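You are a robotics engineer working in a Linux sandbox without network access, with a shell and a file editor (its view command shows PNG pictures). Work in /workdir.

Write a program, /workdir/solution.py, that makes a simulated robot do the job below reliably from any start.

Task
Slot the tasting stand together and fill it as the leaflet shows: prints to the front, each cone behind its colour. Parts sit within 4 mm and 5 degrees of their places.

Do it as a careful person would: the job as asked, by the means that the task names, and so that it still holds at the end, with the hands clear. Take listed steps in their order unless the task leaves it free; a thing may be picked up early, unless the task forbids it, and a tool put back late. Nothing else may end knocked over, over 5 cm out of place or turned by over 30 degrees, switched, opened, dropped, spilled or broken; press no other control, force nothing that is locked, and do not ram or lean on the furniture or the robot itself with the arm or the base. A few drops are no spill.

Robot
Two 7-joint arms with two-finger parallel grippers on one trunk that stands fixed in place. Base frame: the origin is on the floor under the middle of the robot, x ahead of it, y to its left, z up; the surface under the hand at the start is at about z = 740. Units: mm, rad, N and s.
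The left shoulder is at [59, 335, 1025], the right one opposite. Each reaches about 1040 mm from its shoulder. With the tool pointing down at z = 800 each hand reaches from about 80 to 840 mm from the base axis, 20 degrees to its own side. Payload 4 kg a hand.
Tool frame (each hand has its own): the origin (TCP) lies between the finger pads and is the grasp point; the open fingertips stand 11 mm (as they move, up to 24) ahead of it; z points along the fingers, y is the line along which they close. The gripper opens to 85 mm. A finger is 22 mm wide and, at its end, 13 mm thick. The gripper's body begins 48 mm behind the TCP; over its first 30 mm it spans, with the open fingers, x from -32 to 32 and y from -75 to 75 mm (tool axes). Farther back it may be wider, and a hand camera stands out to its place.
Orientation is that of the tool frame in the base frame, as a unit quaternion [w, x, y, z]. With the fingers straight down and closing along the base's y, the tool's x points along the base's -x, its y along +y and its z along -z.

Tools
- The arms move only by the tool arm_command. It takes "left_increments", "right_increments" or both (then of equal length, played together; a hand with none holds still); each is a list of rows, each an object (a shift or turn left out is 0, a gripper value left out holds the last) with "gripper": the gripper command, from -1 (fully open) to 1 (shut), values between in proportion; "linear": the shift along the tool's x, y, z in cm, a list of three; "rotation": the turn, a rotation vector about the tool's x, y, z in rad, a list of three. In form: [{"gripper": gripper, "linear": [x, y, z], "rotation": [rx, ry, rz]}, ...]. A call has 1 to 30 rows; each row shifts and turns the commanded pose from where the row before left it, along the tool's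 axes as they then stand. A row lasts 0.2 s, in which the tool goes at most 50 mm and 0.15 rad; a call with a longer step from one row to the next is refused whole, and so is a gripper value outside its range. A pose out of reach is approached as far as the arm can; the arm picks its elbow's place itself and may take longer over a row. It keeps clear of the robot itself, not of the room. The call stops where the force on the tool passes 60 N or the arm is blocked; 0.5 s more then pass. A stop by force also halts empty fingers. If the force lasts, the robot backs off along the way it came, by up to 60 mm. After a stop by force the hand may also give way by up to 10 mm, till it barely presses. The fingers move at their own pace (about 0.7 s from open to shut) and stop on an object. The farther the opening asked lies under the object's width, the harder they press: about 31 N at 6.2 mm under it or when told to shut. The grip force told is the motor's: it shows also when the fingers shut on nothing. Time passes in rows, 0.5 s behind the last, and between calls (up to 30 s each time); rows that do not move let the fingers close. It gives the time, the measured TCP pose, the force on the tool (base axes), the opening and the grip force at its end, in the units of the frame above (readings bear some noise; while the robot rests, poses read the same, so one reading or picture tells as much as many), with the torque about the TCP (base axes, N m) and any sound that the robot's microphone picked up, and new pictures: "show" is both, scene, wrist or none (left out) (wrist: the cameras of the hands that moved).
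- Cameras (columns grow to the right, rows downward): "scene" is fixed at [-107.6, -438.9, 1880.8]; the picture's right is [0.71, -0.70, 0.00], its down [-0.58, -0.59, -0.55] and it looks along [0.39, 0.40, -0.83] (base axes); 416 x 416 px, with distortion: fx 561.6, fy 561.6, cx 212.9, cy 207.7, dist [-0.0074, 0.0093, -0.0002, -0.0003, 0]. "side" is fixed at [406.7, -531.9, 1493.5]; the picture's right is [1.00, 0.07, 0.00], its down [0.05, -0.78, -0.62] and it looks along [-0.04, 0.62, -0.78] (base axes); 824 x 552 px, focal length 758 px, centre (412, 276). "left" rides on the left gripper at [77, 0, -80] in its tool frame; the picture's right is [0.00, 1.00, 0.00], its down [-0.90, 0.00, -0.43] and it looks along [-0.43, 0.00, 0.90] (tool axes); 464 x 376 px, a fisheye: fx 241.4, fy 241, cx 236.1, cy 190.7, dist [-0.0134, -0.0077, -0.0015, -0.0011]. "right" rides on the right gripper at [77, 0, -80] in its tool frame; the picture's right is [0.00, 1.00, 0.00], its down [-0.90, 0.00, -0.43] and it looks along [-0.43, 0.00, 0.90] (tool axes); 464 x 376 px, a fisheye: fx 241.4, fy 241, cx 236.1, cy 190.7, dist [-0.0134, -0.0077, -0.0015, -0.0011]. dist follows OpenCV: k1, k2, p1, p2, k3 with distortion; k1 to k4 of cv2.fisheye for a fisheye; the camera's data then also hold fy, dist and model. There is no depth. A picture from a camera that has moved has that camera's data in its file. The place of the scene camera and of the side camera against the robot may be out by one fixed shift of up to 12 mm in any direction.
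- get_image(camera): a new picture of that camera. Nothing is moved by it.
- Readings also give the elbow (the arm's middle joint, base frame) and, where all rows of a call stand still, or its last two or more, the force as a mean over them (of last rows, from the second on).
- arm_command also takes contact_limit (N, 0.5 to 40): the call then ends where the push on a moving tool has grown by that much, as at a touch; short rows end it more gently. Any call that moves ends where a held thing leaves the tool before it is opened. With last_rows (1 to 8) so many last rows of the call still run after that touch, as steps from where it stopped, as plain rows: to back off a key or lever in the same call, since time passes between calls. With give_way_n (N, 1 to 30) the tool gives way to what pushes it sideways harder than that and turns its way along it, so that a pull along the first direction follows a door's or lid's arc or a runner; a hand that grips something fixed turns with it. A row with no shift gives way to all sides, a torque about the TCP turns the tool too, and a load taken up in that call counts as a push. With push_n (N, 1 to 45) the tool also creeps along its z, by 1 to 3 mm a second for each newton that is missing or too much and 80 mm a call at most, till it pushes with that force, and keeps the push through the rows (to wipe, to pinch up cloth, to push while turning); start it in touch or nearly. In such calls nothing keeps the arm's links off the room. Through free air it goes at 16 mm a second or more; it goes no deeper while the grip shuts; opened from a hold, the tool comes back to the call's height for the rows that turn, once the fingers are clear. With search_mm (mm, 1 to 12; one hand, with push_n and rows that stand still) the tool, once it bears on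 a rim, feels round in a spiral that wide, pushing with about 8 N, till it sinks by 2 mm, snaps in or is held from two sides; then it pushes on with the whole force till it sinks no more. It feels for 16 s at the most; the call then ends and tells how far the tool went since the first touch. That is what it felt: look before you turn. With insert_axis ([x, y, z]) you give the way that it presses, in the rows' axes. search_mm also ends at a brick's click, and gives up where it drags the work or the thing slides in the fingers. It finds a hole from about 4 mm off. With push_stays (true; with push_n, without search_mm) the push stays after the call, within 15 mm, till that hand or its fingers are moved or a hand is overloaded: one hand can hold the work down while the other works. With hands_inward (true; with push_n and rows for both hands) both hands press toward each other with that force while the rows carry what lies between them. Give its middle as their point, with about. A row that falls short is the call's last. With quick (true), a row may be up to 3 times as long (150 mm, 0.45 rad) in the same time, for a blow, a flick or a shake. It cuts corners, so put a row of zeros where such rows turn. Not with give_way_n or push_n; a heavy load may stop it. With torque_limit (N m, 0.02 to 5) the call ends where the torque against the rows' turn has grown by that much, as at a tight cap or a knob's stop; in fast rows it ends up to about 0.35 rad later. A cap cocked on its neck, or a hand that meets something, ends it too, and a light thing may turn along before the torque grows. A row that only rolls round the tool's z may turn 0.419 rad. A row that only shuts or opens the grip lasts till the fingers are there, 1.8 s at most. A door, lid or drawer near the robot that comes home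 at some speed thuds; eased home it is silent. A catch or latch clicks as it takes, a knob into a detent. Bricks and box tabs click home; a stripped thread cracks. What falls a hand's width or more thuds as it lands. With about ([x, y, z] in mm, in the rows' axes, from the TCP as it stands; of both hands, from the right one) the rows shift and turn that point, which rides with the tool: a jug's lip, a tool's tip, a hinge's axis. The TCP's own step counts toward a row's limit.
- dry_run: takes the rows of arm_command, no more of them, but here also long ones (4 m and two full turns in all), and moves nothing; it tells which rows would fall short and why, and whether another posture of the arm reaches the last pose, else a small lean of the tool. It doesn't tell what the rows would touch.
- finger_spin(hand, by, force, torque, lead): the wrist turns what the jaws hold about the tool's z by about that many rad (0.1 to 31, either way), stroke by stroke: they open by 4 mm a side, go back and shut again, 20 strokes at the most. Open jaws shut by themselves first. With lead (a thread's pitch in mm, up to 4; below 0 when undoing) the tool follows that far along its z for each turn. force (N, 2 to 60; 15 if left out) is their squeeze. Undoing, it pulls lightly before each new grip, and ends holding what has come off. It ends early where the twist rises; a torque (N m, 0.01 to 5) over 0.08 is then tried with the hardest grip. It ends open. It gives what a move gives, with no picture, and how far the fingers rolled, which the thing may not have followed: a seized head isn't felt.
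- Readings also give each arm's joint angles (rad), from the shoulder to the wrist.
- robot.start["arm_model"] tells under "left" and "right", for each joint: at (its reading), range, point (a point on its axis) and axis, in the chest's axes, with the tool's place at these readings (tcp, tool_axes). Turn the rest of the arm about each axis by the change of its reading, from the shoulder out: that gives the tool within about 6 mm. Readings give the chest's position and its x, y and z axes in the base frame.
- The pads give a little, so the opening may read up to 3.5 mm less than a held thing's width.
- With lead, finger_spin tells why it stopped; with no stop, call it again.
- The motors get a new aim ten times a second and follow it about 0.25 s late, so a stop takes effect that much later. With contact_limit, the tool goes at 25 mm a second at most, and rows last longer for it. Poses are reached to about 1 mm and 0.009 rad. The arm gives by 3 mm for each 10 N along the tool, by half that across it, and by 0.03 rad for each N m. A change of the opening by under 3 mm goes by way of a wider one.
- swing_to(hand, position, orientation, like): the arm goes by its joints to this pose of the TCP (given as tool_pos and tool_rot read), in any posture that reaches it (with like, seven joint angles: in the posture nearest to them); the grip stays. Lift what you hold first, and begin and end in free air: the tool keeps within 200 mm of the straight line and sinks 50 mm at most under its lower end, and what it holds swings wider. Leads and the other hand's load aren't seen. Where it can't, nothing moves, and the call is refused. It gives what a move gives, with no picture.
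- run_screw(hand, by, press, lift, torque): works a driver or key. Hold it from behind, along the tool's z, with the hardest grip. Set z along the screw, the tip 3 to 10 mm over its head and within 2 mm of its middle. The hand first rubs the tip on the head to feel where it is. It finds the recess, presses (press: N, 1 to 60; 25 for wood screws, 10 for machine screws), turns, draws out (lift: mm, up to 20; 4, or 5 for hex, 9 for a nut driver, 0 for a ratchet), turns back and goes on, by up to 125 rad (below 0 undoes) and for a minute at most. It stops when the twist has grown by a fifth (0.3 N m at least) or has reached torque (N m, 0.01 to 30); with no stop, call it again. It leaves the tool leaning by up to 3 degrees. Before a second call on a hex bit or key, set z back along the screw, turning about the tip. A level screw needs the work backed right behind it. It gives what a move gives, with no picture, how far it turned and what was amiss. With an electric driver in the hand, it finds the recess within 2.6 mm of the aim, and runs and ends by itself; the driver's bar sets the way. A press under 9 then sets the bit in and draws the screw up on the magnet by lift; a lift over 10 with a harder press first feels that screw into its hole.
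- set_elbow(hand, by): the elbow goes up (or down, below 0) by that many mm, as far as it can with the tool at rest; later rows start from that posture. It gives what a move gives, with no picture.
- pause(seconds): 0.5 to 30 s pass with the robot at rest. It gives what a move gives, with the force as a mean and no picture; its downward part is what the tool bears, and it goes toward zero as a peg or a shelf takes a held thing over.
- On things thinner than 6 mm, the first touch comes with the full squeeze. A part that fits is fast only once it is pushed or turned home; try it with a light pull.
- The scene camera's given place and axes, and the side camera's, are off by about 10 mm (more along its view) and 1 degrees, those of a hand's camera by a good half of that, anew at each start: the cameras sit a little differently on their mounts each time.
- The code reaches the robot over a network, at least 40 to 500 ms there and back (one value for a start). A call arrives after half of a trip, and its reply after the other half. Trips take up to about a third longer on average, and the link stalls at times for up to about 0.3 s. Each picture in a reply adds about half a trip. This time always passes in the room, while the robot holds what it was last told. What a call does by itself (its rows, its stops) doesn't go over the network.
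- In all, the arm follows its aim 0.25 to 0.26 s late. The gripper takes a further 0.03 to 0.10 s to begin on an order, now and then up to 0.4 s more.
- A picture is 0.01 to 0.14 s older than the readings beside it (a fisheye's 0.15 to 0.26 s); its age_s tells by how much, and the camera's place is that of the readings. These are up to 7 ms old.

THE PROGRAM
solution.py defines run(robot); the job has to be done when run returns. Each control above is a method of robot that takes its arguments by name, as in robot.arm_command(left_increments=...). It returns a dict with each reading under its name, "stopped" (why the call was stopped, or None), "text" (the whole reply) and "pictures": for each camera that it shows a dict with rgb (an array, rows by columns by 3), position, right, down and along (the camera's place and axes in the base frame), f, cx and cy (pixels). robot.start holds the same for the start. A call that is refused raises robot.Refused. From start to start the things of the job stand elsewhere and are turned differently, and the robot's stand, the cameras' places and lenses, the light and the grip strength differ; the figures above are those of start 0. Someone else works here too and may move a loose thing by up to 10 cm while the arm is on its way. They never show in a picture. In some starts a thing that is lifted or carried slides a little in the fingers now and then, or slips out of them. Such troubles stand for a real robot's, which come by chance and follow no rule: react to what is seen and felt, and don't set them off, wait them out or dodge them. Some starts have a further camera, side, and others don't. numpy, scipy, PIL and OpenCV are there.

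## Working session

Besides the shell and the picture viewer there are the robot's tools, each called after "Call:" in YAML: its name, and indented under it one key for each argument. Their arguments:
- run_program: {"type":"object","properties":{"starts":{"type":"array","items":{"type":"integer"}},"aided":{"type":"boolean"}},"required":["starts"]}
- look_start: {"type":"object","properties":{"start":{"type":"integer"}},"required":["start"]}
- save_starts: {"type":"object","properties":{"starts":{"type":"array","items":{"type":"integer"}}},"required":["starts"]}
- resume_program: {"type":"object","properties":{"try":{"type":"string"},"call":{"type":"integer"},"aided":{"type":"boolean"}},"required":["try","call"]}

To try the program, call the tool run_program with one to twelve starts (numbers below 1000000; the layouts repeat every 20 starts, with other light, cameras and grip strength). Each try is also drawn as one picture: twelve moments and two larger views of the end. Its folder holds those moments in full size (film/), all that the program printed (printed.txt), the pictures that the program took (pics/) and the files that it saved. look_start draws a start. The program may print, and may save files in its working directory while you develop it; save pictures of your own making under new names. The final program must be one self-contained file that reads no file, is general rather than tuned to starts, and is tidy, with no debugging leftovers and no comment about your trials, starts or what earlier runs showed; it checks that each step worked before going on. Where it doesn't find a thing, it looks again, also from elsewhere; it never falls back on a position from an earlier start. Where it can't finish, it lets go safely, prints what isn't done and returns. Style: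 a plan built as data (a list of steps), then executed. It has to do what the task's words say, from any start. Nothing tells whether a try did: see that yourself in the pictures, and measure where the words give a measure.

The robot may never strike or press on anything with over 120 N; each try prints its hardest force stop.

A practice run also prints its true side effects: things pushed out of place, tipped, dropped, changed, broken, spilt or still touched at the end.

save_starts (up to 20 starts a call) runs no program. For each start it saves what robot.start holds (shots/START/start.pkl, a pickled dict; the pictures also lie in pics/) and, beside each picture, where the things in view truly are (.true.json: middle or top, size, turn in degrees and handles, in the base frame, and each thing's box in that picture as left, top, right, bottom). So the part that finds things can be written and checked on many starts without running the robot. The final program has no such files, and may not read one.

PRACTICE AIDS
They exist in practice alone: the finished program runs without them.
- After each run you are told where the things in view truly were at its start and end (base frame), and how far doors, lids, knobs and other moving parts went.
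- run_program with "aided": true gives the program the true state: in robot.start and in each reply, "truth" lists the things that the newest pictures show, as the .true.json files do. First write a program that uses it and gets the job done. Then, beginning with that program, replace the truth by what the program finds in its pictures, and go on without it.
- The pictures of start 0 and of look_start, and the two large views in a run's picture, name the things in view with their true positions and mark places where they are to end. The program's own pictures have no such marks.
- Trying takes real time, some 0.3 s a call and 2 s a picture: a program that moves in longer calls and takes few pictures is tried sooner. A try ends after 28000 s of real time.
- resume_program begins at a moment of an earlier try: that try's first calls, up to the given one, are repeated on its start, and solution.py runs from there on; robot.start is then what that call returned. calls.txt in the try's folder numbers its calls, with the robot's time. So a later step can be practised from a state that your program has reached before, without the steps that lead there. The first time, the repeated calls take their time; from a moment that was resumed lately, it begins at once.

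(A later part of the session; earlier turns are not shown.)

```bash
cd /workdir; ls -la . dev runs; cat dev/build.py dev/tail_dev.py dev/p1_math.py dev/p2_shapes.py
```

```text
.:
total 3396
drwxr-xr-x  7 agent agent    4096 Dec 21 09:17 .
drwxr-xr-x 22 root  root     4096 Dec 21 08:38 ..
drwxr-xr-x  3 agent agent    4096 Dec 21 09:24 dev
drwxr-xr-x  2 agent agent    4096 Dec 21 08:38 pics
drwxr-xr-x  8 agent agent    4096 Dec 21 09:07 runs
drwxr-xr-x 22 agent agent    4096 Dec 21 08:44 shots
-rw-r--r--  1 agent agent     773 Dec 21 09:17 show_truth.py
-rw-r--r--  1 agent agent   53228 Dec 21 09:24 solution.py
drwxr-xr-x  3 agent agent    4096 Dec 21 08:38 start0
-rw-r--r--  1 agent agent 1179854 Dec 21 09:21 v.png
-rw-r--r--  1 agent agent 2206835 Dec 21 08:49 v2.png

dev:
total 188
drwxr-xr-x 3 agent agent  4096 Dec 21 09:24 .
drwxr-xr-x 7 agent agent  4096 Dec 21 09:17 ..
drwxr-xr-x 2 agent agent  4096 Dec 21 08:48 __pycache__
-rw-r--r-- 1 agent agent   273 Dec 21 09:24 build.py
-rw-r--r-- 1 agent agent  4586 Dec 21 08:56 cal.py
-rw-r--r-- 1 agent agent   619 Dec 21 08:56 cal0.pkl
-rw-r--r-- 1 agent agent   657 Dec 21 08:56 cal2.py
-rw-r--r-- 1 agent agent  2271 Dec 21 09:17 col_test.py
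-rw-r--r-- 1 agent agent  1206 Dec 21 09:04 geo.py
-rw-r--r-- 1 agent agent  1322 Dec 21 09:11 geo2.py
-rw-r--r-- 1 agent agent  1215 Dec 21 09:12 geo3.py
-rw-r--r-- 1 agent agent  1151 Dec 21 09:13 geo4.py
-rw-r--r-- 1 agent agent  1759 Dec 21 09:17 kin_test.py
-rw-r--r-- 1 agent agent   630 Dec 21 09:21 leaf.py
-rw-r--r-- 1 agent agent  3352 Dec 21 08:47 lib.py
-rw-r--r-- 1 agent agent  1645 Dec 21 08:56 p1_math.py
-rw-r--r-- 1 agent agent 13598 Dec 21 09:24 p2_shapes.py
-rw-r--r-- 1 agent agent 13022 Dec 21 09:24 p3_vision.py
-rw-r--r-- 1 agent agent 15340 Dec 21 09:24 p4_arm.py
-rw-r--r-- 1 agent agent  5499 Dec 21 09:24 p5_survey.py
-rw-r--r-- 1 agent agent   696 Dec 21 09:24 p6_job.py
-rw-r--r-- 1 agent agent   665 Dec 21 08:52 sheet.py
-rw-r--r-- 1 agent agent 49800 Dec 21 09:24 sol.py
-rw-r--r-- 1 agent agent  3428 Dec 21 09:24 tail_dev.py

runs:
total 32
drwxr-xr-x 8 agent agent 4096 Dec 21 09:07 .
drwxr-xr-x 7 agent agent 4096 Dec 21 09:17 ..
drwxr-xr-x 3 agent agent 4096 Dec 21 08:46 002_start11
drwxr-xr-x 4 agent agent 4096 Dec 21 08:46 003_start0
drwxr-xr-x 4 agent agent 4096 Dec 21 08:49 004_start0
drwxr-xr-x 4 agent agent 4096 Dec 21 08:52 005_start0
drwxr-xr-x 4 agent agent 4096 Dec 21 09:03 006_start0
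drwxr-xr-x 4 agent agent 4096 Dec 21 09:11 007_start0
import glob,sys
src=''.join(open(f).read() for f in sorted(glob.glob('/workdir/dev/p[0-9]_*.py'))).rstrip()+'\n'
open('/workdir/dev/sol.py','w').write(src)
open('/workdir/solution.py','w').write(src+('' if 'final' in sys.argv else open('/workdir/dev/tail_dev.py').read()))


# ==== development hooks
import pickle as _pk, builtins as _b, traceback as _tb, os as _os
np.set_printoptions(suppress=True, precision=2, linewidth=200)
_LOG = None; _N = [0]; _CELL = [None]; _T0 = [time.time()]
def dbg(*a):
    global _LOG
    if _LOG is None: _LOG = open('log.txt', 'w')
    _b.print(*a, file=_LOG, flush=True)
def print(*a):
    _b.print(*a); dbg('PRINT', *a)
def _ps(p): return '[%.1f %.1f %.1f|%.1f t%.1f]' % (*p[:3, 3], heading(p), math.degrees(math.acos(min(1, abs(p[2, 2])))))
_look = Cell.look
def _look2(self, arm):
    v = _look(self, arm); v.id = _N[0]; _N[0] += 1; _CELL[0] = self
    _os.makedirs('views', exist_ok=True)
    _pk.dump(dict(pic=v.lens, hand=arm.name, robot=(v.robot.centres, v.robot.halves, v.robot.axes), offset=arm.camera.offset, white=arm.camera.white,
                  things={k: t.pose for k, t in self.things.items()}), open('views/%03d.pkl' % v.id, 'wb'))
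    dbg('look', v.id, arm.name, _ps(arm.tool)); return v
Cell.look = _look2
_fit = fit; _F = []
def fit(thing, views, others, play, *a, **k):
    p0 = thing.pose; s = _fit(thing, views, others, play, *a, **k)
    d = to_twist(inverse(p0) @ thing.pose); d[3:] = np.degrees(d[3:])
    dbg('  fit#%d' % len(_F), thing.name, [v.id for v in views], _ps(thing.pose), 'd', d.round(1), ' '.join('%.2f/%d' % x for x in s))
    _F.append((thing.name, [v.id for v in views], p0, thing.pose, (others.centres, others.halves, others.axes), play, [v.camera.offset for v in views]))
    _pk.dump(_F, open('fits.pkl', 'wb')); return s
_search = search
def search(views, marks, *a, **k):
    t = time.process_time(); r = _search(views, marks, *a, **k); dbg('  search', marks[0][1], '%.2f' % r[0], _ps(r[1]), '%.1fs' % (time.process_time() - t)); return r
class _Proxy:
    def __init__(s, r): s._r = r; s.start = r.start; s.Refused = r.Refused; s.n = 0
    def __getattr__(s, name):
        def call(**k):
            s.n += 1
            try: r = getattr(s._r, name)(**k)
            except s.Refused as e: dbg('REFUSED', name, e); raise
            if name not in ('get_image', 'dry_run'):
                h = k.get('hand') or ('left' if 'left_increments' in k else 'right')
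                rows = k.get(h + '_increments', [])
                extra = [l for l in r['text'].split('\n') if not l.startswith(('left_', 'right_', 'time_s', 'chest', 'left joints', 'right joints'))]
                dbg('#%d %.0fs' % (s.n, r['time_s']), name[:5], h[0], len(rows), {a: b for a, b in k.items() if a in ('contact_limit', 'push_n', 'search_mm')} or '', r[h + '_tool_pos'], 'F', r[h + '_force'], 'T', r[h + '_torque'], 'w', r[h + '_grip_width'], r[h + '_grasp_force'],
                    'q', np.round(r[h + '_joint angles'], 1).tolist() if len(rows) > 8 or name != 'arm_command' else '', ' | '.join(extra).replace('the force on the tool changed by as much as was asked; the commanded pose now lies on the row\'s line, as far along as the tool got', 'touch')[:260])
            return r
        return call
_run = run
def run(robot):
    try: _run(_Proxy(robot))
    except Exception: dbg(_tb.format_exc()); raise
    finally:
        c = _CELL[0]
        if c:
            for k, t in c.things.items(): dbg('END', k, _ps(t.pose))
            for a in c.arms: dbg('END mount', a.name, to_twist(a.camera.offset) * [1, 1, 1, 1e3, 1e3, 1e3], a.camera.white)
        dbg('END real %.0fs cpu %.0fs' % (time.time() - _T0[0], time.process_time()))
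import math
import time

import cv2
import numpy as np
from scipy import ndimage
from scipy.spatial.transform import Rotation

# ---------------------------------------------------------------- frames (4 x 4, mm)


def frame(position=(0, 0, 0), rotation=None):
    result = np.eye(4)
    result[:3, 3] = position
    if rotation is not None:
        result[:3, :3] = rotation
    return result


def shift(x=0.0, y=0.0, z=0.0):
    return frame((x, y, z))


def rotation_matrix(vector):
    return cv2.Rodrigues(np.asarray(vector, float))[0]


def rotation_vector(matrix):
    return Rotation.from_matrix(matrix[:3, :3]).as_rotvec()


def turn(x=0.0, y=0.0, z=0.0):
    """A turn by a rotation vector given in degrees."""
    return frame(rotation=rotation_matrix(np.radians([x, y, z])))


def inverse(pose):
    return frame(-pose[:3, :3].T @ pose[:3, 3], pose[:3, :3].T)


def carry(pose, points):
    return np.asarray(points, float) @ pose[:3, :3].T + pose[:3, 3]


def from_twist(twist):
    return frame(twist[:3], rotation_matrix(twist[3:]))


def to_twist(pose):
    return np.concatenate([pose[:3, 3], rotation_vector(pose)])


def heading(pose):
    return math.degrees(math.atan2(pose[1, 0], pose[0, 0]))


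def wrap(degrees):
    return (degrees + 180.0) % 360.0 - 180.0


def gap(first, second):
    """Distance (mm) and angle (degrees) between two poses."""
    twist = to_twist(inverse(first) @ second)
    return float(np.linalg.norm(twist[:3])), math.degrees(np.linalg.norm(twist[3:]))


def unit(vectors):
    vectors = np.asarray(vectors, float)
    return vectors / (np.linalg.norm(vectors, axis=-1, keepdims=True) + 1e-12)


# ---------------------------------------------------------------- the parts (mm)
# A part's x runs to the right, its y to the back and its z up; its origin is under its middle.

TABLE = 740.0
THICK = 6.0
PLINTH_TOP = 24.0
SLOT_X, SLOT_Y = 115.0, 18.5
POCKET = (70.0, -65.7)
POCKET_DEPTH = 10.0
TAB, SHOULDER, NOTCH, NOTCH_Y = 15.0, 89.0, 20.0, 50.0
HOLES = (-79.5, -26.5, 26.5, 79.5)
CONE_HEIGHT, CONE_RADIUS, CONE_SUNK = 100.0, 23.0, 69.5
POT_HEIGHT, POT_RADIUS = 46.0, 14.0
CONE_COLOURS = ("red", "yellow", "green", "blue")

# Hue, half width of the hue, saturation range and brightness range, taking the table as white.
PAINTS = {
    "brown": (18, 9, (0.24, 0.58), (0.25, 0.80)),
    "wood": (35, 6, (0.27, 0.68), (0.35, 2.0)),
    "red": (2, 10, (0.52, 1.0), (0.22, 2.0)),
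    "yellow": (47, 7, (0.62, 1.0), (0.25, 2.0)),
    "green": (118, 25, (0.35, 1.0), (0.14, 2.0)),
    "blue": (226, 18, (0.42, 1.0), (0.14, 2.0)),
    "white": (0, 360, (-1.0, 0.22), (0.72, 2.0)),
    "ink": (0, 360, (-1.0, 2.0), (-1.0, 0.55)),
    "picks": (34, 14, (0.25, 0.85), (0.08, 0.85)),
}


class Boxes:
    """A set of oriented boxes."""

    def __init__(self, centres, halves, axes):
        self.centres, self.halves, self.axes = centres, halves, axes

    @staticmethod
    def of(spans):
        """From rows of x0, x1, y0, y1, z0, z1."""
        spans = np.asarray(spans, float).reshape(-1, 3, 2)
        return Boxes(spans.mean(2), np.abs(np.diff(spans, axis=2))[..., 0] / 2,
                     np.tile(np.eye(3), (len(spans), 1, 1)))

    @staticmethod
    def around(start, end, radius):
        """A square bar from start to end."""
        along = unit(end - start)
        across = unit(np.cross(along, (0, 0, 1) if abs(along[2]) < 0.9 else (1, 0, 0)))
        half = (radius, radius, np.linalg.norm(end - start) / 2 + 0.7 * radius)
        return Boxes(((start + end) / 2)[None], np.array([half]),
                     np.array([[across, np.cross(along, across), along]]))

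    @staticmethod
    def join(groups):
        groups = [Boxes.of([])] + list(groups)
        return Boxes(*(np.concatenate([getattr(group, name) for group in groups])
                       for name in ("centres", "halves", "axes")))

    def at(self, pose):
        return Boxes(carry(pose, self.centres), self.halves, self.axes @ pose[:3, :3].T)

    def clearance(self, other):
        """A lower bound of the distance to the other boxes, below 0 where they overlap."""
        offsets = other.centres[None] - self.centres[:, None]
        cosines = np.abs(np.einsum("aik,bjk->abij", self.axes, other.axes))
        mine = (np.abs(np.einsum("aik,abk->abi", self.axes, offsets)) - self.halves[:, None]
                - np.einsum("abij,bj->abi", cosines, other.halves))
        theirs = (np.abs(np.einsum("bjk,abk->abj", other.axes, offsets)) - other.halves[None]
                  - np.einsum("abij,ai->abj", cosines, self.halves))
        apart = np.maximum(mine.max(2), theirs.max(2))
        a, b = np.nonzero(apart < 60)
        if len(a):
            normals = unit(np.cross(self.axes[a][:, :, None], other.axes[b][:, None]).reshape(-1, 9, 3))
            spans = sum((np.abs(normals @ boxes.axes[i].transpose(0, 2, 1)) * boxes.halves[i][:, None]).sum(2)
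                        for boxes, i in ((self, a), (other, b)))
            across = np.abs((normals * offsets[a, b][:, None]).sum(2)) - spans
            across[np.linalg.norm(normals, axis=2) < 0.9] = -np.inf
            apart[a, b] = np.maximum(apart[a, b], across.max(1))
        return float(apart.min(initial=np.inf))

    def hide(self, eye, points, grow=0.0):
        """For each point, whether a box stands between it and the eye."""
        starts = np.einsum("bij,bj->bi", self.axes, eye - self.centres)[:, None]
        rays = (points - eye)[None] @ self.axes.transpose(0, 2, 1)
        rays[np.abs(rays) < 1e-9] = 1e-9
        halves = (self.halves + grow)[:, None]
        low, high = (-halves - starts) / rays, (halves - starts) / rays
        enter, leave = np.minimum(low, high).max(2), np.maximum(low, high).min(2)
        return ((enter < leave) & (enter > 0) & (enter < 1)).any(0)


def rectangle(x0, x1, y0, y1):
    return [(x0, y0), (x1, y0), (x1, y1), (x0, y1)]


def circle(x, y, radius, count=20):
    angles = np.arange(count) * 2 * np.pi / count
    radius *= 1 + (np.pi / count) ** 2 / 2
    return list(zip(x + radius * np.cos(angles), y + radius * np.sin(angles)))


def mirrored(right_half):
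    return right_half + [(-x, y) for x, y in reversed(right_half)]


def grid(xs, ys, zs):
    return np.stack(np.meshgrid(xs, ys, zs, indexing="ij"), -1).reshape(-1, 3).astype(float)


class Board:
    """A flat part: its outline, holes and prints, extruded along y (upright) or along z."""

    def __init__(self, paint, outline, depth, upright, spans, holes=(), pits=(), spacing=6.0):
        self.boxes = Boxes.of(spans)
        self.paint, self.spacing, self.upright = paint, spacing, upright
        self.normal = np.array([0.0, -1, 0] if upright else [0.0, 0, 1])
        self.levels = (-depth / 2, depth / 2) if upright else (0.0, depth)
        self.rows, self.paints = [], []
        for loop in [outline] + [hole[::-1] for hole in holes]:
            self._add_loop(loop)
        for pit in pits:
            self.add_print(pit[::-1], paint)

    def _lift(self, point, level=0.0):
        flat = (point[0], 0, point[1]) if self.upright else (point[0], point[1], 0)
        return np.array(flat, float) + level * self.normal

    def _walk(self, loop):
        """Points along a loop, with the way along it and the way out of it."""
        loop = np.array(loop, float)
        for start, end in zip(loop, np.roll(loop, -1, 0)):
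            length = np.linalg.norm(end - start)
            along = (end - start) / length
            count = max(2 if length > 5.5 else 1, int(length / self.spacing))
            for share in (np.arange(count) + 0.5) / count:
                yield start + share * (end - start), self._lift(along), self._lift((along[1], -along[0]))

    def _add(self, point, tangent, first, second, paint):
        """An edge point that shows where just one of the two facets that meet in it does."""
        self.rows.append(np.concatenate([point, tangent, first, second]))
        self.paints.append(paint)

    def _add_loop(self, loop):
        for point, along, out in self._walk(loop):
            for level, side in zip(self.levels, (-1, 1)):
                self._add(self._lift(point, level), along, side * self.normal, out, self.paint)
        loop = np.array(loop, float)
        for before, corner, after in zip(np.roll(loop, 1, 0), loop, np.roll(loop, -1, 0)):
            into, onward = unit(corner - before), unit(after - corner)
            if into[0] * onward[1] - into[1] * onward[0] > 0.5:
                for level in np.linspace(*self.levels, 7)[2:5]:
                    self._add(self._lift(corner, level), self.normal, self._lift((into[1], -into[0])),
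                              self._lift((onward[1], -onward[0])), self.paint)

    def add_print(self, loop, paint):
        """An edge of paint on the front (or top) face."""
        for point, along, out in self._walk(loop):
            self._add(self._lift(point, self.levels[1]), along, self.normal, 1e-6 * out, paint)

    def edges(self, eye):
        """The edge points that face the eye: place, tangent, the way into their paint, the paint."""
        points, tangents, first, second = np.split(np.array(self.rows), 4, axis=1)
        sight = unit(eye - points)
        facing_first, facing_second = (sight * first).sum(1), (sight * second).sum(1)
        printed = np.linalg.norm(second, axis=1) < 0.5
        shown = np.where(printed, facing_first > 0.2, (facing_first > 0) != (facing_second > 0))
        inward = np.where(printed[:, None], -unit(second), -(first + second))
        return points[shown], tangents[shown], inward[shown], np.array(self.paints)[shown]


def round_spans(radius, bottom, top):
    """Boxes that together come close to a cylinder."""
    square = Boxes.of([(-radius, radius, -0.27 * radius, 0.27 * radius, bottom, top)])
    return Boxes.join(square.at(turn(z=angle)) for angle in range(0, 180, 30))


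def ring(radius, height, angles):
    """Points, tangents and outward directions of a level circle."""
    out = np.stack([np.cos(angles), np.sin(angles), 0 * angles], 1)
    return radius * out + (0, 0, height), np.cross((0, 0, 1), out), out


def flanks(eye, radius, slope, heights):
    """The two outline flanks of an upright round body whose radius grows by slope from radius at z = 0."""
    reach = (radius + slope * eye[2]) / max(np.hypot(eye[0], eye[1]), 1e-6)
    if reach > 0.95:
        return []
    angles = math.atan2(eye[1], eye[0]) + np.array([-1, 1]) * math.acos(reach)
    rings = [ring(radius + slope * height, height, angles) for height in heights]
    return [(points, unit(slope * out + (0, 0, 1)), -out) for points, _, out in rings]


class Cone:
    SLOPE = 0.215

    def __init__(self, paint):
        self.paint = paint
        self.boxes = Boxes.join([round_spans(CONE_RADIUS, 85, CONE_HEIGHT), round_spans(19.5, 68, 85),
                                 Boxes.of([(-14, 14, -14, 14, 35, 68), (-7, 7, -7, 7, 0, 35)])])

    def edges(self, eye):
        tip = CONE_RADIUS - self.SLOPE * CONE_HEIGHT
        pieces = flanks(eye, tip, self.SLOPE, list(range(6, 62, 5)) + list(range(74, 100, 3)))
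        points, tangents, out = ring(CONE_RADIUS, CONE_HEIGHT, np.radians(np.arange(0, 360, 10)))
        outer = (unit(eye - points) * (out - (0, 0, self.SLOPE))).sum(1) > 0.12
        pieces.append((points[outer], tangents[outer], -(self.SLOPE * out + (0, 0, 1))[outer]))
        paints = [self.paint] * sum(len(piece[0]) for piece in pieces)
        pieces.append((points[~outer], tangents[~outer], -out[~outer]))
        paints += [""] * int((~outer).sum())
        return (*(np.concatenate(column) for column in zip(*pieces)), np.array(paints))


class Pot:
    paint = "white"
    boxes = Boxes.join([round_spans(POT_RADIUS, 0, POT_HEIGHT), Boxes.of([(-9, 9, -9, 9, POT_HEIGHT, 58)])])

    def edges(self, eye):
        pieces = flanks(eye, POT_RADIUS, 0.0, range(6, 44, 4))
        around = math.atan2(eye[1], eye[0]) + np.radians(np.arange(-105, 106, 7))
        pieces.append(ring(11.8, POT_HEIGHT, around))
        columns = [np.concatenate(column) for column in zip(*pieces)]
        return (*columns, np.array(["white"] * len(columns[0])))


def notched_foot(x):
    """The right half of the lower edge of a board that hangs in the side boards' notches."""
    return [(x - 6.3, 0), (x - 3.3, 3), (x - 3.3, NOTCH), (x + 3.3, NOTCH), (x + 3.3, 3), (x + 6.3, 0),
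            (128, 0), (131, 3)]


def both_sides(spans):
    return list(spans) + [(-x1, -x0, *rest) for x0, x1, *rest in spans]


def make_rail(colours):
    rail = Board("white", mirrored(notched_foot(SLOT_X) + [(131, 47), (128, 50)]), THICK, True,
                 [(-111.7, 111.7, -3, 3, 0, 50)]
                 + both_sides([(111.7, 118.3, -3, 3, NOTCH, 50), (118.3, 131, -3, 3, 0, 50)]))
    for x, colour in zip(HOLES, colours):
        rail.add_print(rectangle(x - 21.2, x + 21.2, 21, 44), colour)
    return rail


PLINTH = Board("brown", rectangle(-135, 135, -88.5, 88.5), PLINTH_TOP, False,
               [(-135, 135, -88.5, 88.5, 0, PLINTH_TOP)], spacing=7.0,
               pits=[circle(*POCKET, 14.7)]
               + [rectangle(x - 3.3, x + 3.3, SLOT_Y - 40.5, SLOT_Y + 40.5) for x in (-SLOT_X, SLOT_X)])
SIDE = Board("wood", mirrored([(40, 0), (40, TAB), (66, TAB), (66, 86), (63, SHOULDER), (56.3, SHOULDER),
                               (53.3, 86), (53.3, 69), (46.7, 69), (46.7, 86), (43.7, SHOULDER),
                               (12, SHOULDER), (12, 96), (9, 99)]), THICK, True,
             [(-40, 40, -3, 3, 0, TAB), (-66, 66, -3, 3, TAB, 69), (-46.7, 46.7, -3, 3, 69, SHOULDER),
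              (-12, 12, -3, 3, SHOULDER, 99)] + both_sides([(53.3, 66, -3, 3, 69, SHOULDER)]), spacing=4.0)
SIGN = Board("red", mirrored(notched_foot(SLOT_X) + [(131, 105), (110, 121.5), (55, 133.5)]), THICK, True,
             [(-111.7, 111.7, -3, 3, 0, 122), (-90, 90, -3, 3, 122, 134)]
             + both_sides([(111.7, 118.3, -3, 3, NOTCH, 118), (118.3, 131, -3, 3, 0, 110)]))
SHELF = Board("wood", rectangle(-131, 131, -26, 26), THICK, False,
              [(-131, 131, y0, y1, 0, THICK) for y0, y1 in ((-26, -16.5), (16.5, 26))]
              + [(x - 10, x + 10, -16.5, 16.5, 0, THICK) for x in (-53, 0, 53)]
              + both_sides([(96, 111.3, -16.5, 16.5, 0, THICK), (118.7, 131, -16.5, 16.5, 0, THICK)]),
              holes=[circle(x, 0, 16.5) for x in HOLES]
              + [rectangle(x - 3.7, x + 3.7, -12.5, 12.5) for x in (-SLOT_X, SLOT_X)])


class Fixture:
    """A thing that is only kept clear of."""

    def __init__(self, boxes):
        self.boxes = boxes


RACK = Fixture(Boxes.of([(-100, 100, -85, 85, 0, 6)]
                        + [(-100, 100, y + d, y + d + 7, 6, 24) for y in (-63, -21, 21, 63) for d in (-11, 4)]))
SHELF_REST = Fixture(Boxes.of(both_sides([(46, 59, -34, 34, 0, 14)])))
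CARRIER = Fixture(Boxes.of([(-150, 150, -40, 40, 79, 85), (-150, 150, -40, 40, 0, 4)]
                           + both_sides([(144, 150, -40, 40, 0, 85)])))
LEAFLET_LEAN = 36.0
LEAFLET = Fixture(Boxes.of([(-215, 215, -12, 120, 0, 330)]).at(turn(x=-LEAFLET_LEAN)))


class Thing:
    def __init__(self, name, shape, pose):
        self.name, self.shape, self.pose = name, shape, pose

    def boxes(self):
        return self.shape.boxes.at(self.pose)
```

```bash
cd /workdir; cat dev/p3_vision.py
```

```text
# ---------------------------------------------------------------- seeing

CAMERA_LEAN = 25.5
MOUNT = shift(77, 0, -80) @ turn(y=-CAMERA_LEAN) @ turn(z=90)
MOUNT_PLAY = np.array([6, 6, 6, 0.012, 0.012, 0.012])


def freedom(x, y, z, roll, pitch, yaw):
    """How far a fit may plausibly move a thing along (mm) and about (degrees) its own axes."""
    return np.array([x, y, z, *np.radians([roll, pitch, yaw])])


class Camera:
    """A hand's camera: where it really sits on its mount, and what the table looks like to it."""

    def __init__(self):
        self.offset = np.eye(4)
        self.white = None


class View:
    """One picture of a hand's camera."""

    def __init__(self, camera, picture):
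        self.camera, self.lens = camera, picture
        self.rgb = np.asarray(picture["rgb"], np.float32)
        left, _, right = np.linalg.svd(np.stack([picture[key] for key in ("right", "down", "along")], 1))
        self.given = frame(picture["position"], left @ right)
        self.tool = self.given @ inverse(MOUNT)
        self.robot = Boxes.of([])
        self._likeness = {}

    @property
    def pose(self):
        return self.given @ self.camera.offset

    @property
    def eye(self):
        return self.pose[:3, 3]

    def pixels_of_rays(self, rays):
        x, y, z = np.moveaxis(rays, -1, 0)
        radius = np.hypot(x, y) + 1e-9
        angle = np.minimum(np.arctan2(radius, z), 1.4)
        bent = angle * np.polyval([*self.lens["dist"][::-1], 1], angle ** 2) / radius
        return np.stack([self.lens["f"] * bent * x + self.lens["cx"],
                         self.lens["fy"] * bent * y + self.lens["cy"]], -1)

    def pixels(self, points):
        return self.pixels_of_rays(carry(inverse(self.pose), points))

    def covers(self, pixels, border=5):
        height, width = self.rgb.shape[:2]
        column, row = np.moveaxis(pixels, -1, 0)
        return ((column > border) & (column < width - 1 - border) & (row > border) & (row < height - 1 - border)
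                & (np.hypot(column - self.lens["cx"], row - self.lens["cy"]) < 0.97 * self.lens["f"] - border))

    def table_colour(self):
        points = grid(np.arange(250, 600, 8), np.arange(-400, 400, 8), [TABLE])
        pixels = self.pixels(points)
        colours = sample(self.rgb, pixels[self.covers(pixels)][None])[0]
        colours = colours[colours.min(1) > 0.68 * colours.max(1)]
        return np.median(colours[colours.sum(1) >= np.percentile(colours.sum(1), 35)], axis=0)

    def likeness(self, paint):
        """For each pixel, from 0 to 1, how much it looks like the paint."""
        if paint not in self._likeness:
            hue, width, saturations, values = PAINTS[paint]
            balanced = (cv2.GaussianBlur(self.rgb, (0, 0), 0.6) / self.camera.white).astype(np.float32)
            h, s, v = cv2.split(cv2.cvtColor(balanced, cv2.COLOR_RGB2HSV))
            margins = [(width - np.abs(wrap(h - hue))) / 5, (s - saturations[0]) / 0.1,
                       (saturations[1] - s) / 0.1, (v - values[0]) / 0.1, (values[1] - v) / 0.1]
            self._likeness[paint] = np.clip(np.min(margins, axis=0) + 0.5, 0, 1).astype(np.float32)
        return self._likeness[paint]

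    def share(self, paint, points):
        """The mean likeness of the paint at those of the points that are in sight, and their number."""
        pixels = self.pixels(points)
        shown = self.covers(pixels) & ~self.robot.hide(self.eye, points)
        if not shown.any():
            return 0.0, 0
        return float(sample(self.likeness(paint), pixels[shown][None]).mean()), int(shown.sum())


def sample(image, pixels):
    pixels = np.ascontiguousarray(pixels, np.float32)
    return cv2.remap(image, pixels, None, cv2.INTER_LINEAR, borderMode=cv2.BORDER_REPLICATE)


def visible_edges(view, thing, others):
    """The thing's edge points that the view shows, in the thing's frame."""
    eye = carry(inverse(thing.pose), view.eye)
    points, tangents, inward, paints = thing.shape.edges(eye)
    world = carry(thing.pose, points)
    keep = view.covers(view.pixels(world))
    keep[keep] = ~view.robot.hide(view.eye, world[keep], 1.0)
    keep[keep] = ~others.hide(view.eye, world[keep], -0.4)
    if isinstance(thing.shape, Board):
        keep[keep] = ~thing.shape.boxes.hide(eye, points[keep], -1.5)
    return points[keep], tangents[keep], inward[keep], paints[keep]


def match_edges(view, thing, edges, reach):
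    """Look across each edge, up to reach pixels, for the step in colour that it makes."""
    points, tangents, inward, paints = edges
    here = view.pixels(carry(thing.pose, points))
    along = unit(view.pixels(carry(thing.pose, points + 0.5 * tangents)) - here)
    normals = np.stack([along[:, 1], -along[:, 0]], 1)
    inside = view.pixels(carry(thing.pose, points + 0.5 * inward)) - here
    normals[(normals * inside).sum(1) > 0] *= -1
    steps = np.arange(-reach - 3, reach + 3.01, 0.5)
    lines = here[:, None] + steps[None, :, None] * normals[:, None]
    profile = sum(sample(view.rgb, lines + aside * along[:, None]) for aside in (-1, 0, 1)) / 3
    contrast = 2 * np.linalg.norm(ndimage.gaussian_filter1d(profile, 1.2, axis=1, order=1), axis=2)
    fitting = np.full(contrast.shape, 0.3)
    for paint in set(paints) - {""}:
        rows = paints == paint
        like = ndimage.uniform_filter1d(sample(view.likeness(paint), lines[rows]), 3, axis=1)
        inner, outer = np.roll(like, 4, axis=1), np.roll(like, -4, axis=1)
        fitting[rows] = 0.03 + 0.2 * inner + np.maximum(inner - outer, 0)
    peak = (contrast >= np.roll(contrast, 1, 1)) & (contrast > np.roll(contrast, -1, 1)) & (np.abs(steps) <= reach)
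    score = peak * (contrast > 3) * np.sqrt(contrast) * fitting * np.exp(-0.5 * (steps / (0.8 * reach)) ** 2)
    best, rows = np.clip(score.argmax(1), 1, len(steps) - 2), np.arange(len(points))
    before, top, after = (contrast[rows, best + k] for k in (-1, 0, 1))
    offsets = steps[best] + 0.25 * np.clip((before - after) / np.minimum(before - 2 * top + after, -1e-6), -2, 2)
    trust = (score[rows, best] > 0) * np.clip(top / 15, 0, 1) * np.clip(0.2 + fitting[rows, best], 0, 1)
    return here + offsets[:, None] * normals, normals, trust


def fit(thing, views, others, play, reaches=(8, 5, 3, 2), cameras=()):
    """Move the thing, and the given cameras on their mounts, until its edges lie on those in the views.

    Returns the share of the edge points that are borne out in each view, and their number.
    """
    prior = thing.pose
    size = 6 + 6 * len(cameras)
    spread = np.concatenate([play] + [MOUNT_PLAY] * len(cameras))
    support = []
    for reach in reaches:
        matches = []
        for view in views:
            edges = visible_edges(view, thing, others)
            matches.append((edges[0], *match_edges(view, thing, edges, reach)) if len(edges[0]) else None)
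        for scale in (0.5 * reach, 0.35 * reach, 0.22 * reach, 0.22 * reach):
            normal = np.diag(spread ** -2.0)
            drift = [to_twist(inverse(prior) @ thing.pose)] + [to_twist(camera.offset) for camera in cameras]
            pull = -normal @ np.concatenate(drift)
            support = []
            for view, match in zip(views, matches):
                if match is None:
                    support.append((0.0, 0))
                    continue
                points, found, normals, trust = match
                relative = inverse(view.pose) @ thing.pose
                rays = carry(relative, points)
                here = view.pixels_of_rays(rays)
                errors = ((found - here) * normals).sum(1)
                slopes = np.stack([((view.pixels_of_rays(rays + 0.01 * axis) - here) * normals).sum(1) / 0.01
                                   for axis in np.eye(3)], 1)
                own = slopes @ relative[:3, :3]
                jacobian = np.zeros((len(points), size))
                jacobian[:, :6] = np.hstack([own, np.cross(points, own)])
                if view.camera in cameras:
                    first = 6 + 6 * cameras.index(view.camera)
                    jacobian[:, first:first + 6] = -np.hstack([slopes, np.cross(rays, slopes)])
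                weights = trust / (1 + (errors / scale) ** 2) ** 2 / (2 * scale) ** 2
                normal += jacobian.T @ (weights[:, None] * jacobian)
                pull += jacobian.T @ (weights * errors)
                support.append((float(np.mean((trust > 0.1) & (np.abs(errors) < 0.9))), len(points)))
            step = np.linalg.solve(normal, pull)
            thing.pose = thing.pose @ from_twist(step[:6])
            for index, camera in enumerate(cameras):
                camera.offset = camera.offset @ from_twist(step[6 + 6 * index:12 + 6 * index])
    return support


def overall(support, least=20):
    """The share of edge points borne out over all views; too few points count as none."""
    return sum(share * count for share, count in support) / max(sum(count for _, count in support), least)


def search(views, marks, area, yaws, others=None, pitch=4.0, base=TABLE):
    """Where on the table the marks (points, paint, weight) agree best with the views: (score, pose)."""
    pad = int(max(np.hypot(*points[:, :2].T).max() for points, _, _ in marks) / pitch) + 2
    xs = np.arange(area[0] - pad * pitch, area[1] + pad * pitch, pitch)
    ys = np.arange(area[2] - pad * pitch, area[3] + pad * pitch, pitch)
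    maps = {}
    for points, paint, _ in marks:
        for height in set(np.round(points[:, 2])):
            if (paint, height) not in maps:
                maps[paint, height] = ground_map(views, paint, xs, ys, base + height, others)
    best = (-np.inf, None)
    for yaw in yaws:
        score = np.zeros((len(xs) - 2 * pad, len(ys) - 2 * pad), np.float32)
        for points, paint, weight in marks:
            cells = np.round(carry(turn(z=yaw), points)[:, :2] / pitch).astype(int) + pad
            for (i, j), height in zip(cells, np.round(points[:, 2])):
                score += weight / len(points) * maps[paint, height][i:i + score.shape[0], j:j + score.shape[1]]
        i, j = np.unravel_index(score.argmax(), score.shape)
        if score[i, j] > best[0]:
            best = (float(score[i, j]), shift(xs[i + pad], ys[j + pad], base) @ turn(z=yaw))
    return best


def ground_map(views, paint, xs, ys, height, others):
    """The likeness of a paint over a level grid, as a mean of the views that see each cell."""
    points = grid(xs, ys, [height])
    coarse = grid(xs[::3], ys[::3], [height])
    total, count = np.zeros((len(xs), len(ys)), np.float32), 0.3
    for view in views:
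        hidden = Boxes.join([view.robot] + ([others] if others else [])).hide(view.eye, coarse)
        hidden = np.kron(hidden.reshape(len(xs[::3]), -1), np.ones((3, 3), bool))[:len(xs), :len(ys)]
        pixels = view.pixels(points).reshape(len(xs), len(ys), 2)
        shown = view.covers(pixels) & ~hidden
        total += shown * sample(view.likeness(paint), pixels)
        count = count + shown
    return (total / count).astype(np.float32)


def rim(half_x, half_y, height, step=20):
    """Points round a level rectangle."""
    xs, ys = (np.linspace(-half, half, int(2 * half / step) + 1) for half in (half_x, half_y))
    return np.vstack([grid(xs, [-half_y, half_y], [height]), grid([-half_x, half_x], ys, [height])])


def disc(radius, height, count=8):
    return ring(radius, height, np.arange(count) * 2 * np.pi / count)[0]


def on_leaflet(xs, ups):
    return carry(turn(x=-LEAFLET_LEAN), grid(xs, [0], ups))


PLINTH_MARKS = [(rim(127, 81, PLINTH_TOP, 30), "brown", 0.6), (rim(60, 40, PLINTH_TOP, 40), "brown", 0.4),
                (rim(148, 102, PLINTH_TOP / 2, 30), "brown", -0.8)]
SHELF_MARKS = [(grid(np.arange(-125, 126, 25), [-20, 20], [20]), "wood", 0.7),
               (grid([-104, -53, 0, 53, 104], [0], [20]), "wood", 0.3),
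               (grid(HOLES, [-6, 6], [20]), "wood", -0.5), (rim(140, 35, 20, 30), "wood", -0.6)]
SIGN_MARKS = [(grid(np.arange(-120, 121, 24), [0], [36, 124]), "red", 0.6),
              (grid([-124, 124], [0], [36, 60, 84, 104]), "red", 0.4),
              (grid([-142, 142], [0], [36, 60, 84, 104]), "red", -0.4),
              (grid(np.arange(-60, 61, 30), [-42, -84], [84]), "wood", 0.4)]
POT_MARKS = [(np.vstack([disc(6, 48), disc(4, 54, 4)]), "picks", 1.0), (disc(22, 44, 12), "picks", -1.2),
             (np.vstack([disc(22, 44, 12), disc(10, 0, 6)]), "white", 0.4)]
LEAFLET_MARKS = [(np.vstack([on_leaflet(np.linspace(60, 152, 6), [18, 74]), on_leaflet([-125, -105, -80], [35]),
                             on_leaflet([-115, -95, -75], [68])]), "ink", 1.0),
                 (np.vstack([on_leaflet([-170, -45, -15, 15, 42, 172], [18, 35, 68]),
                             on_leaflet([70, 100, 130], [2])]), "ink", -1.2)]


def cone_marks(colour):
    """A cone in the carrier shows its colour on its flank from some side, and nothing of it further out."""
    return [(disc(10, 93), colour, 1.0), (disc(2, 36, 4), colour, 0.4), (disc(36, 104, 12), colour, -1.0)]
```

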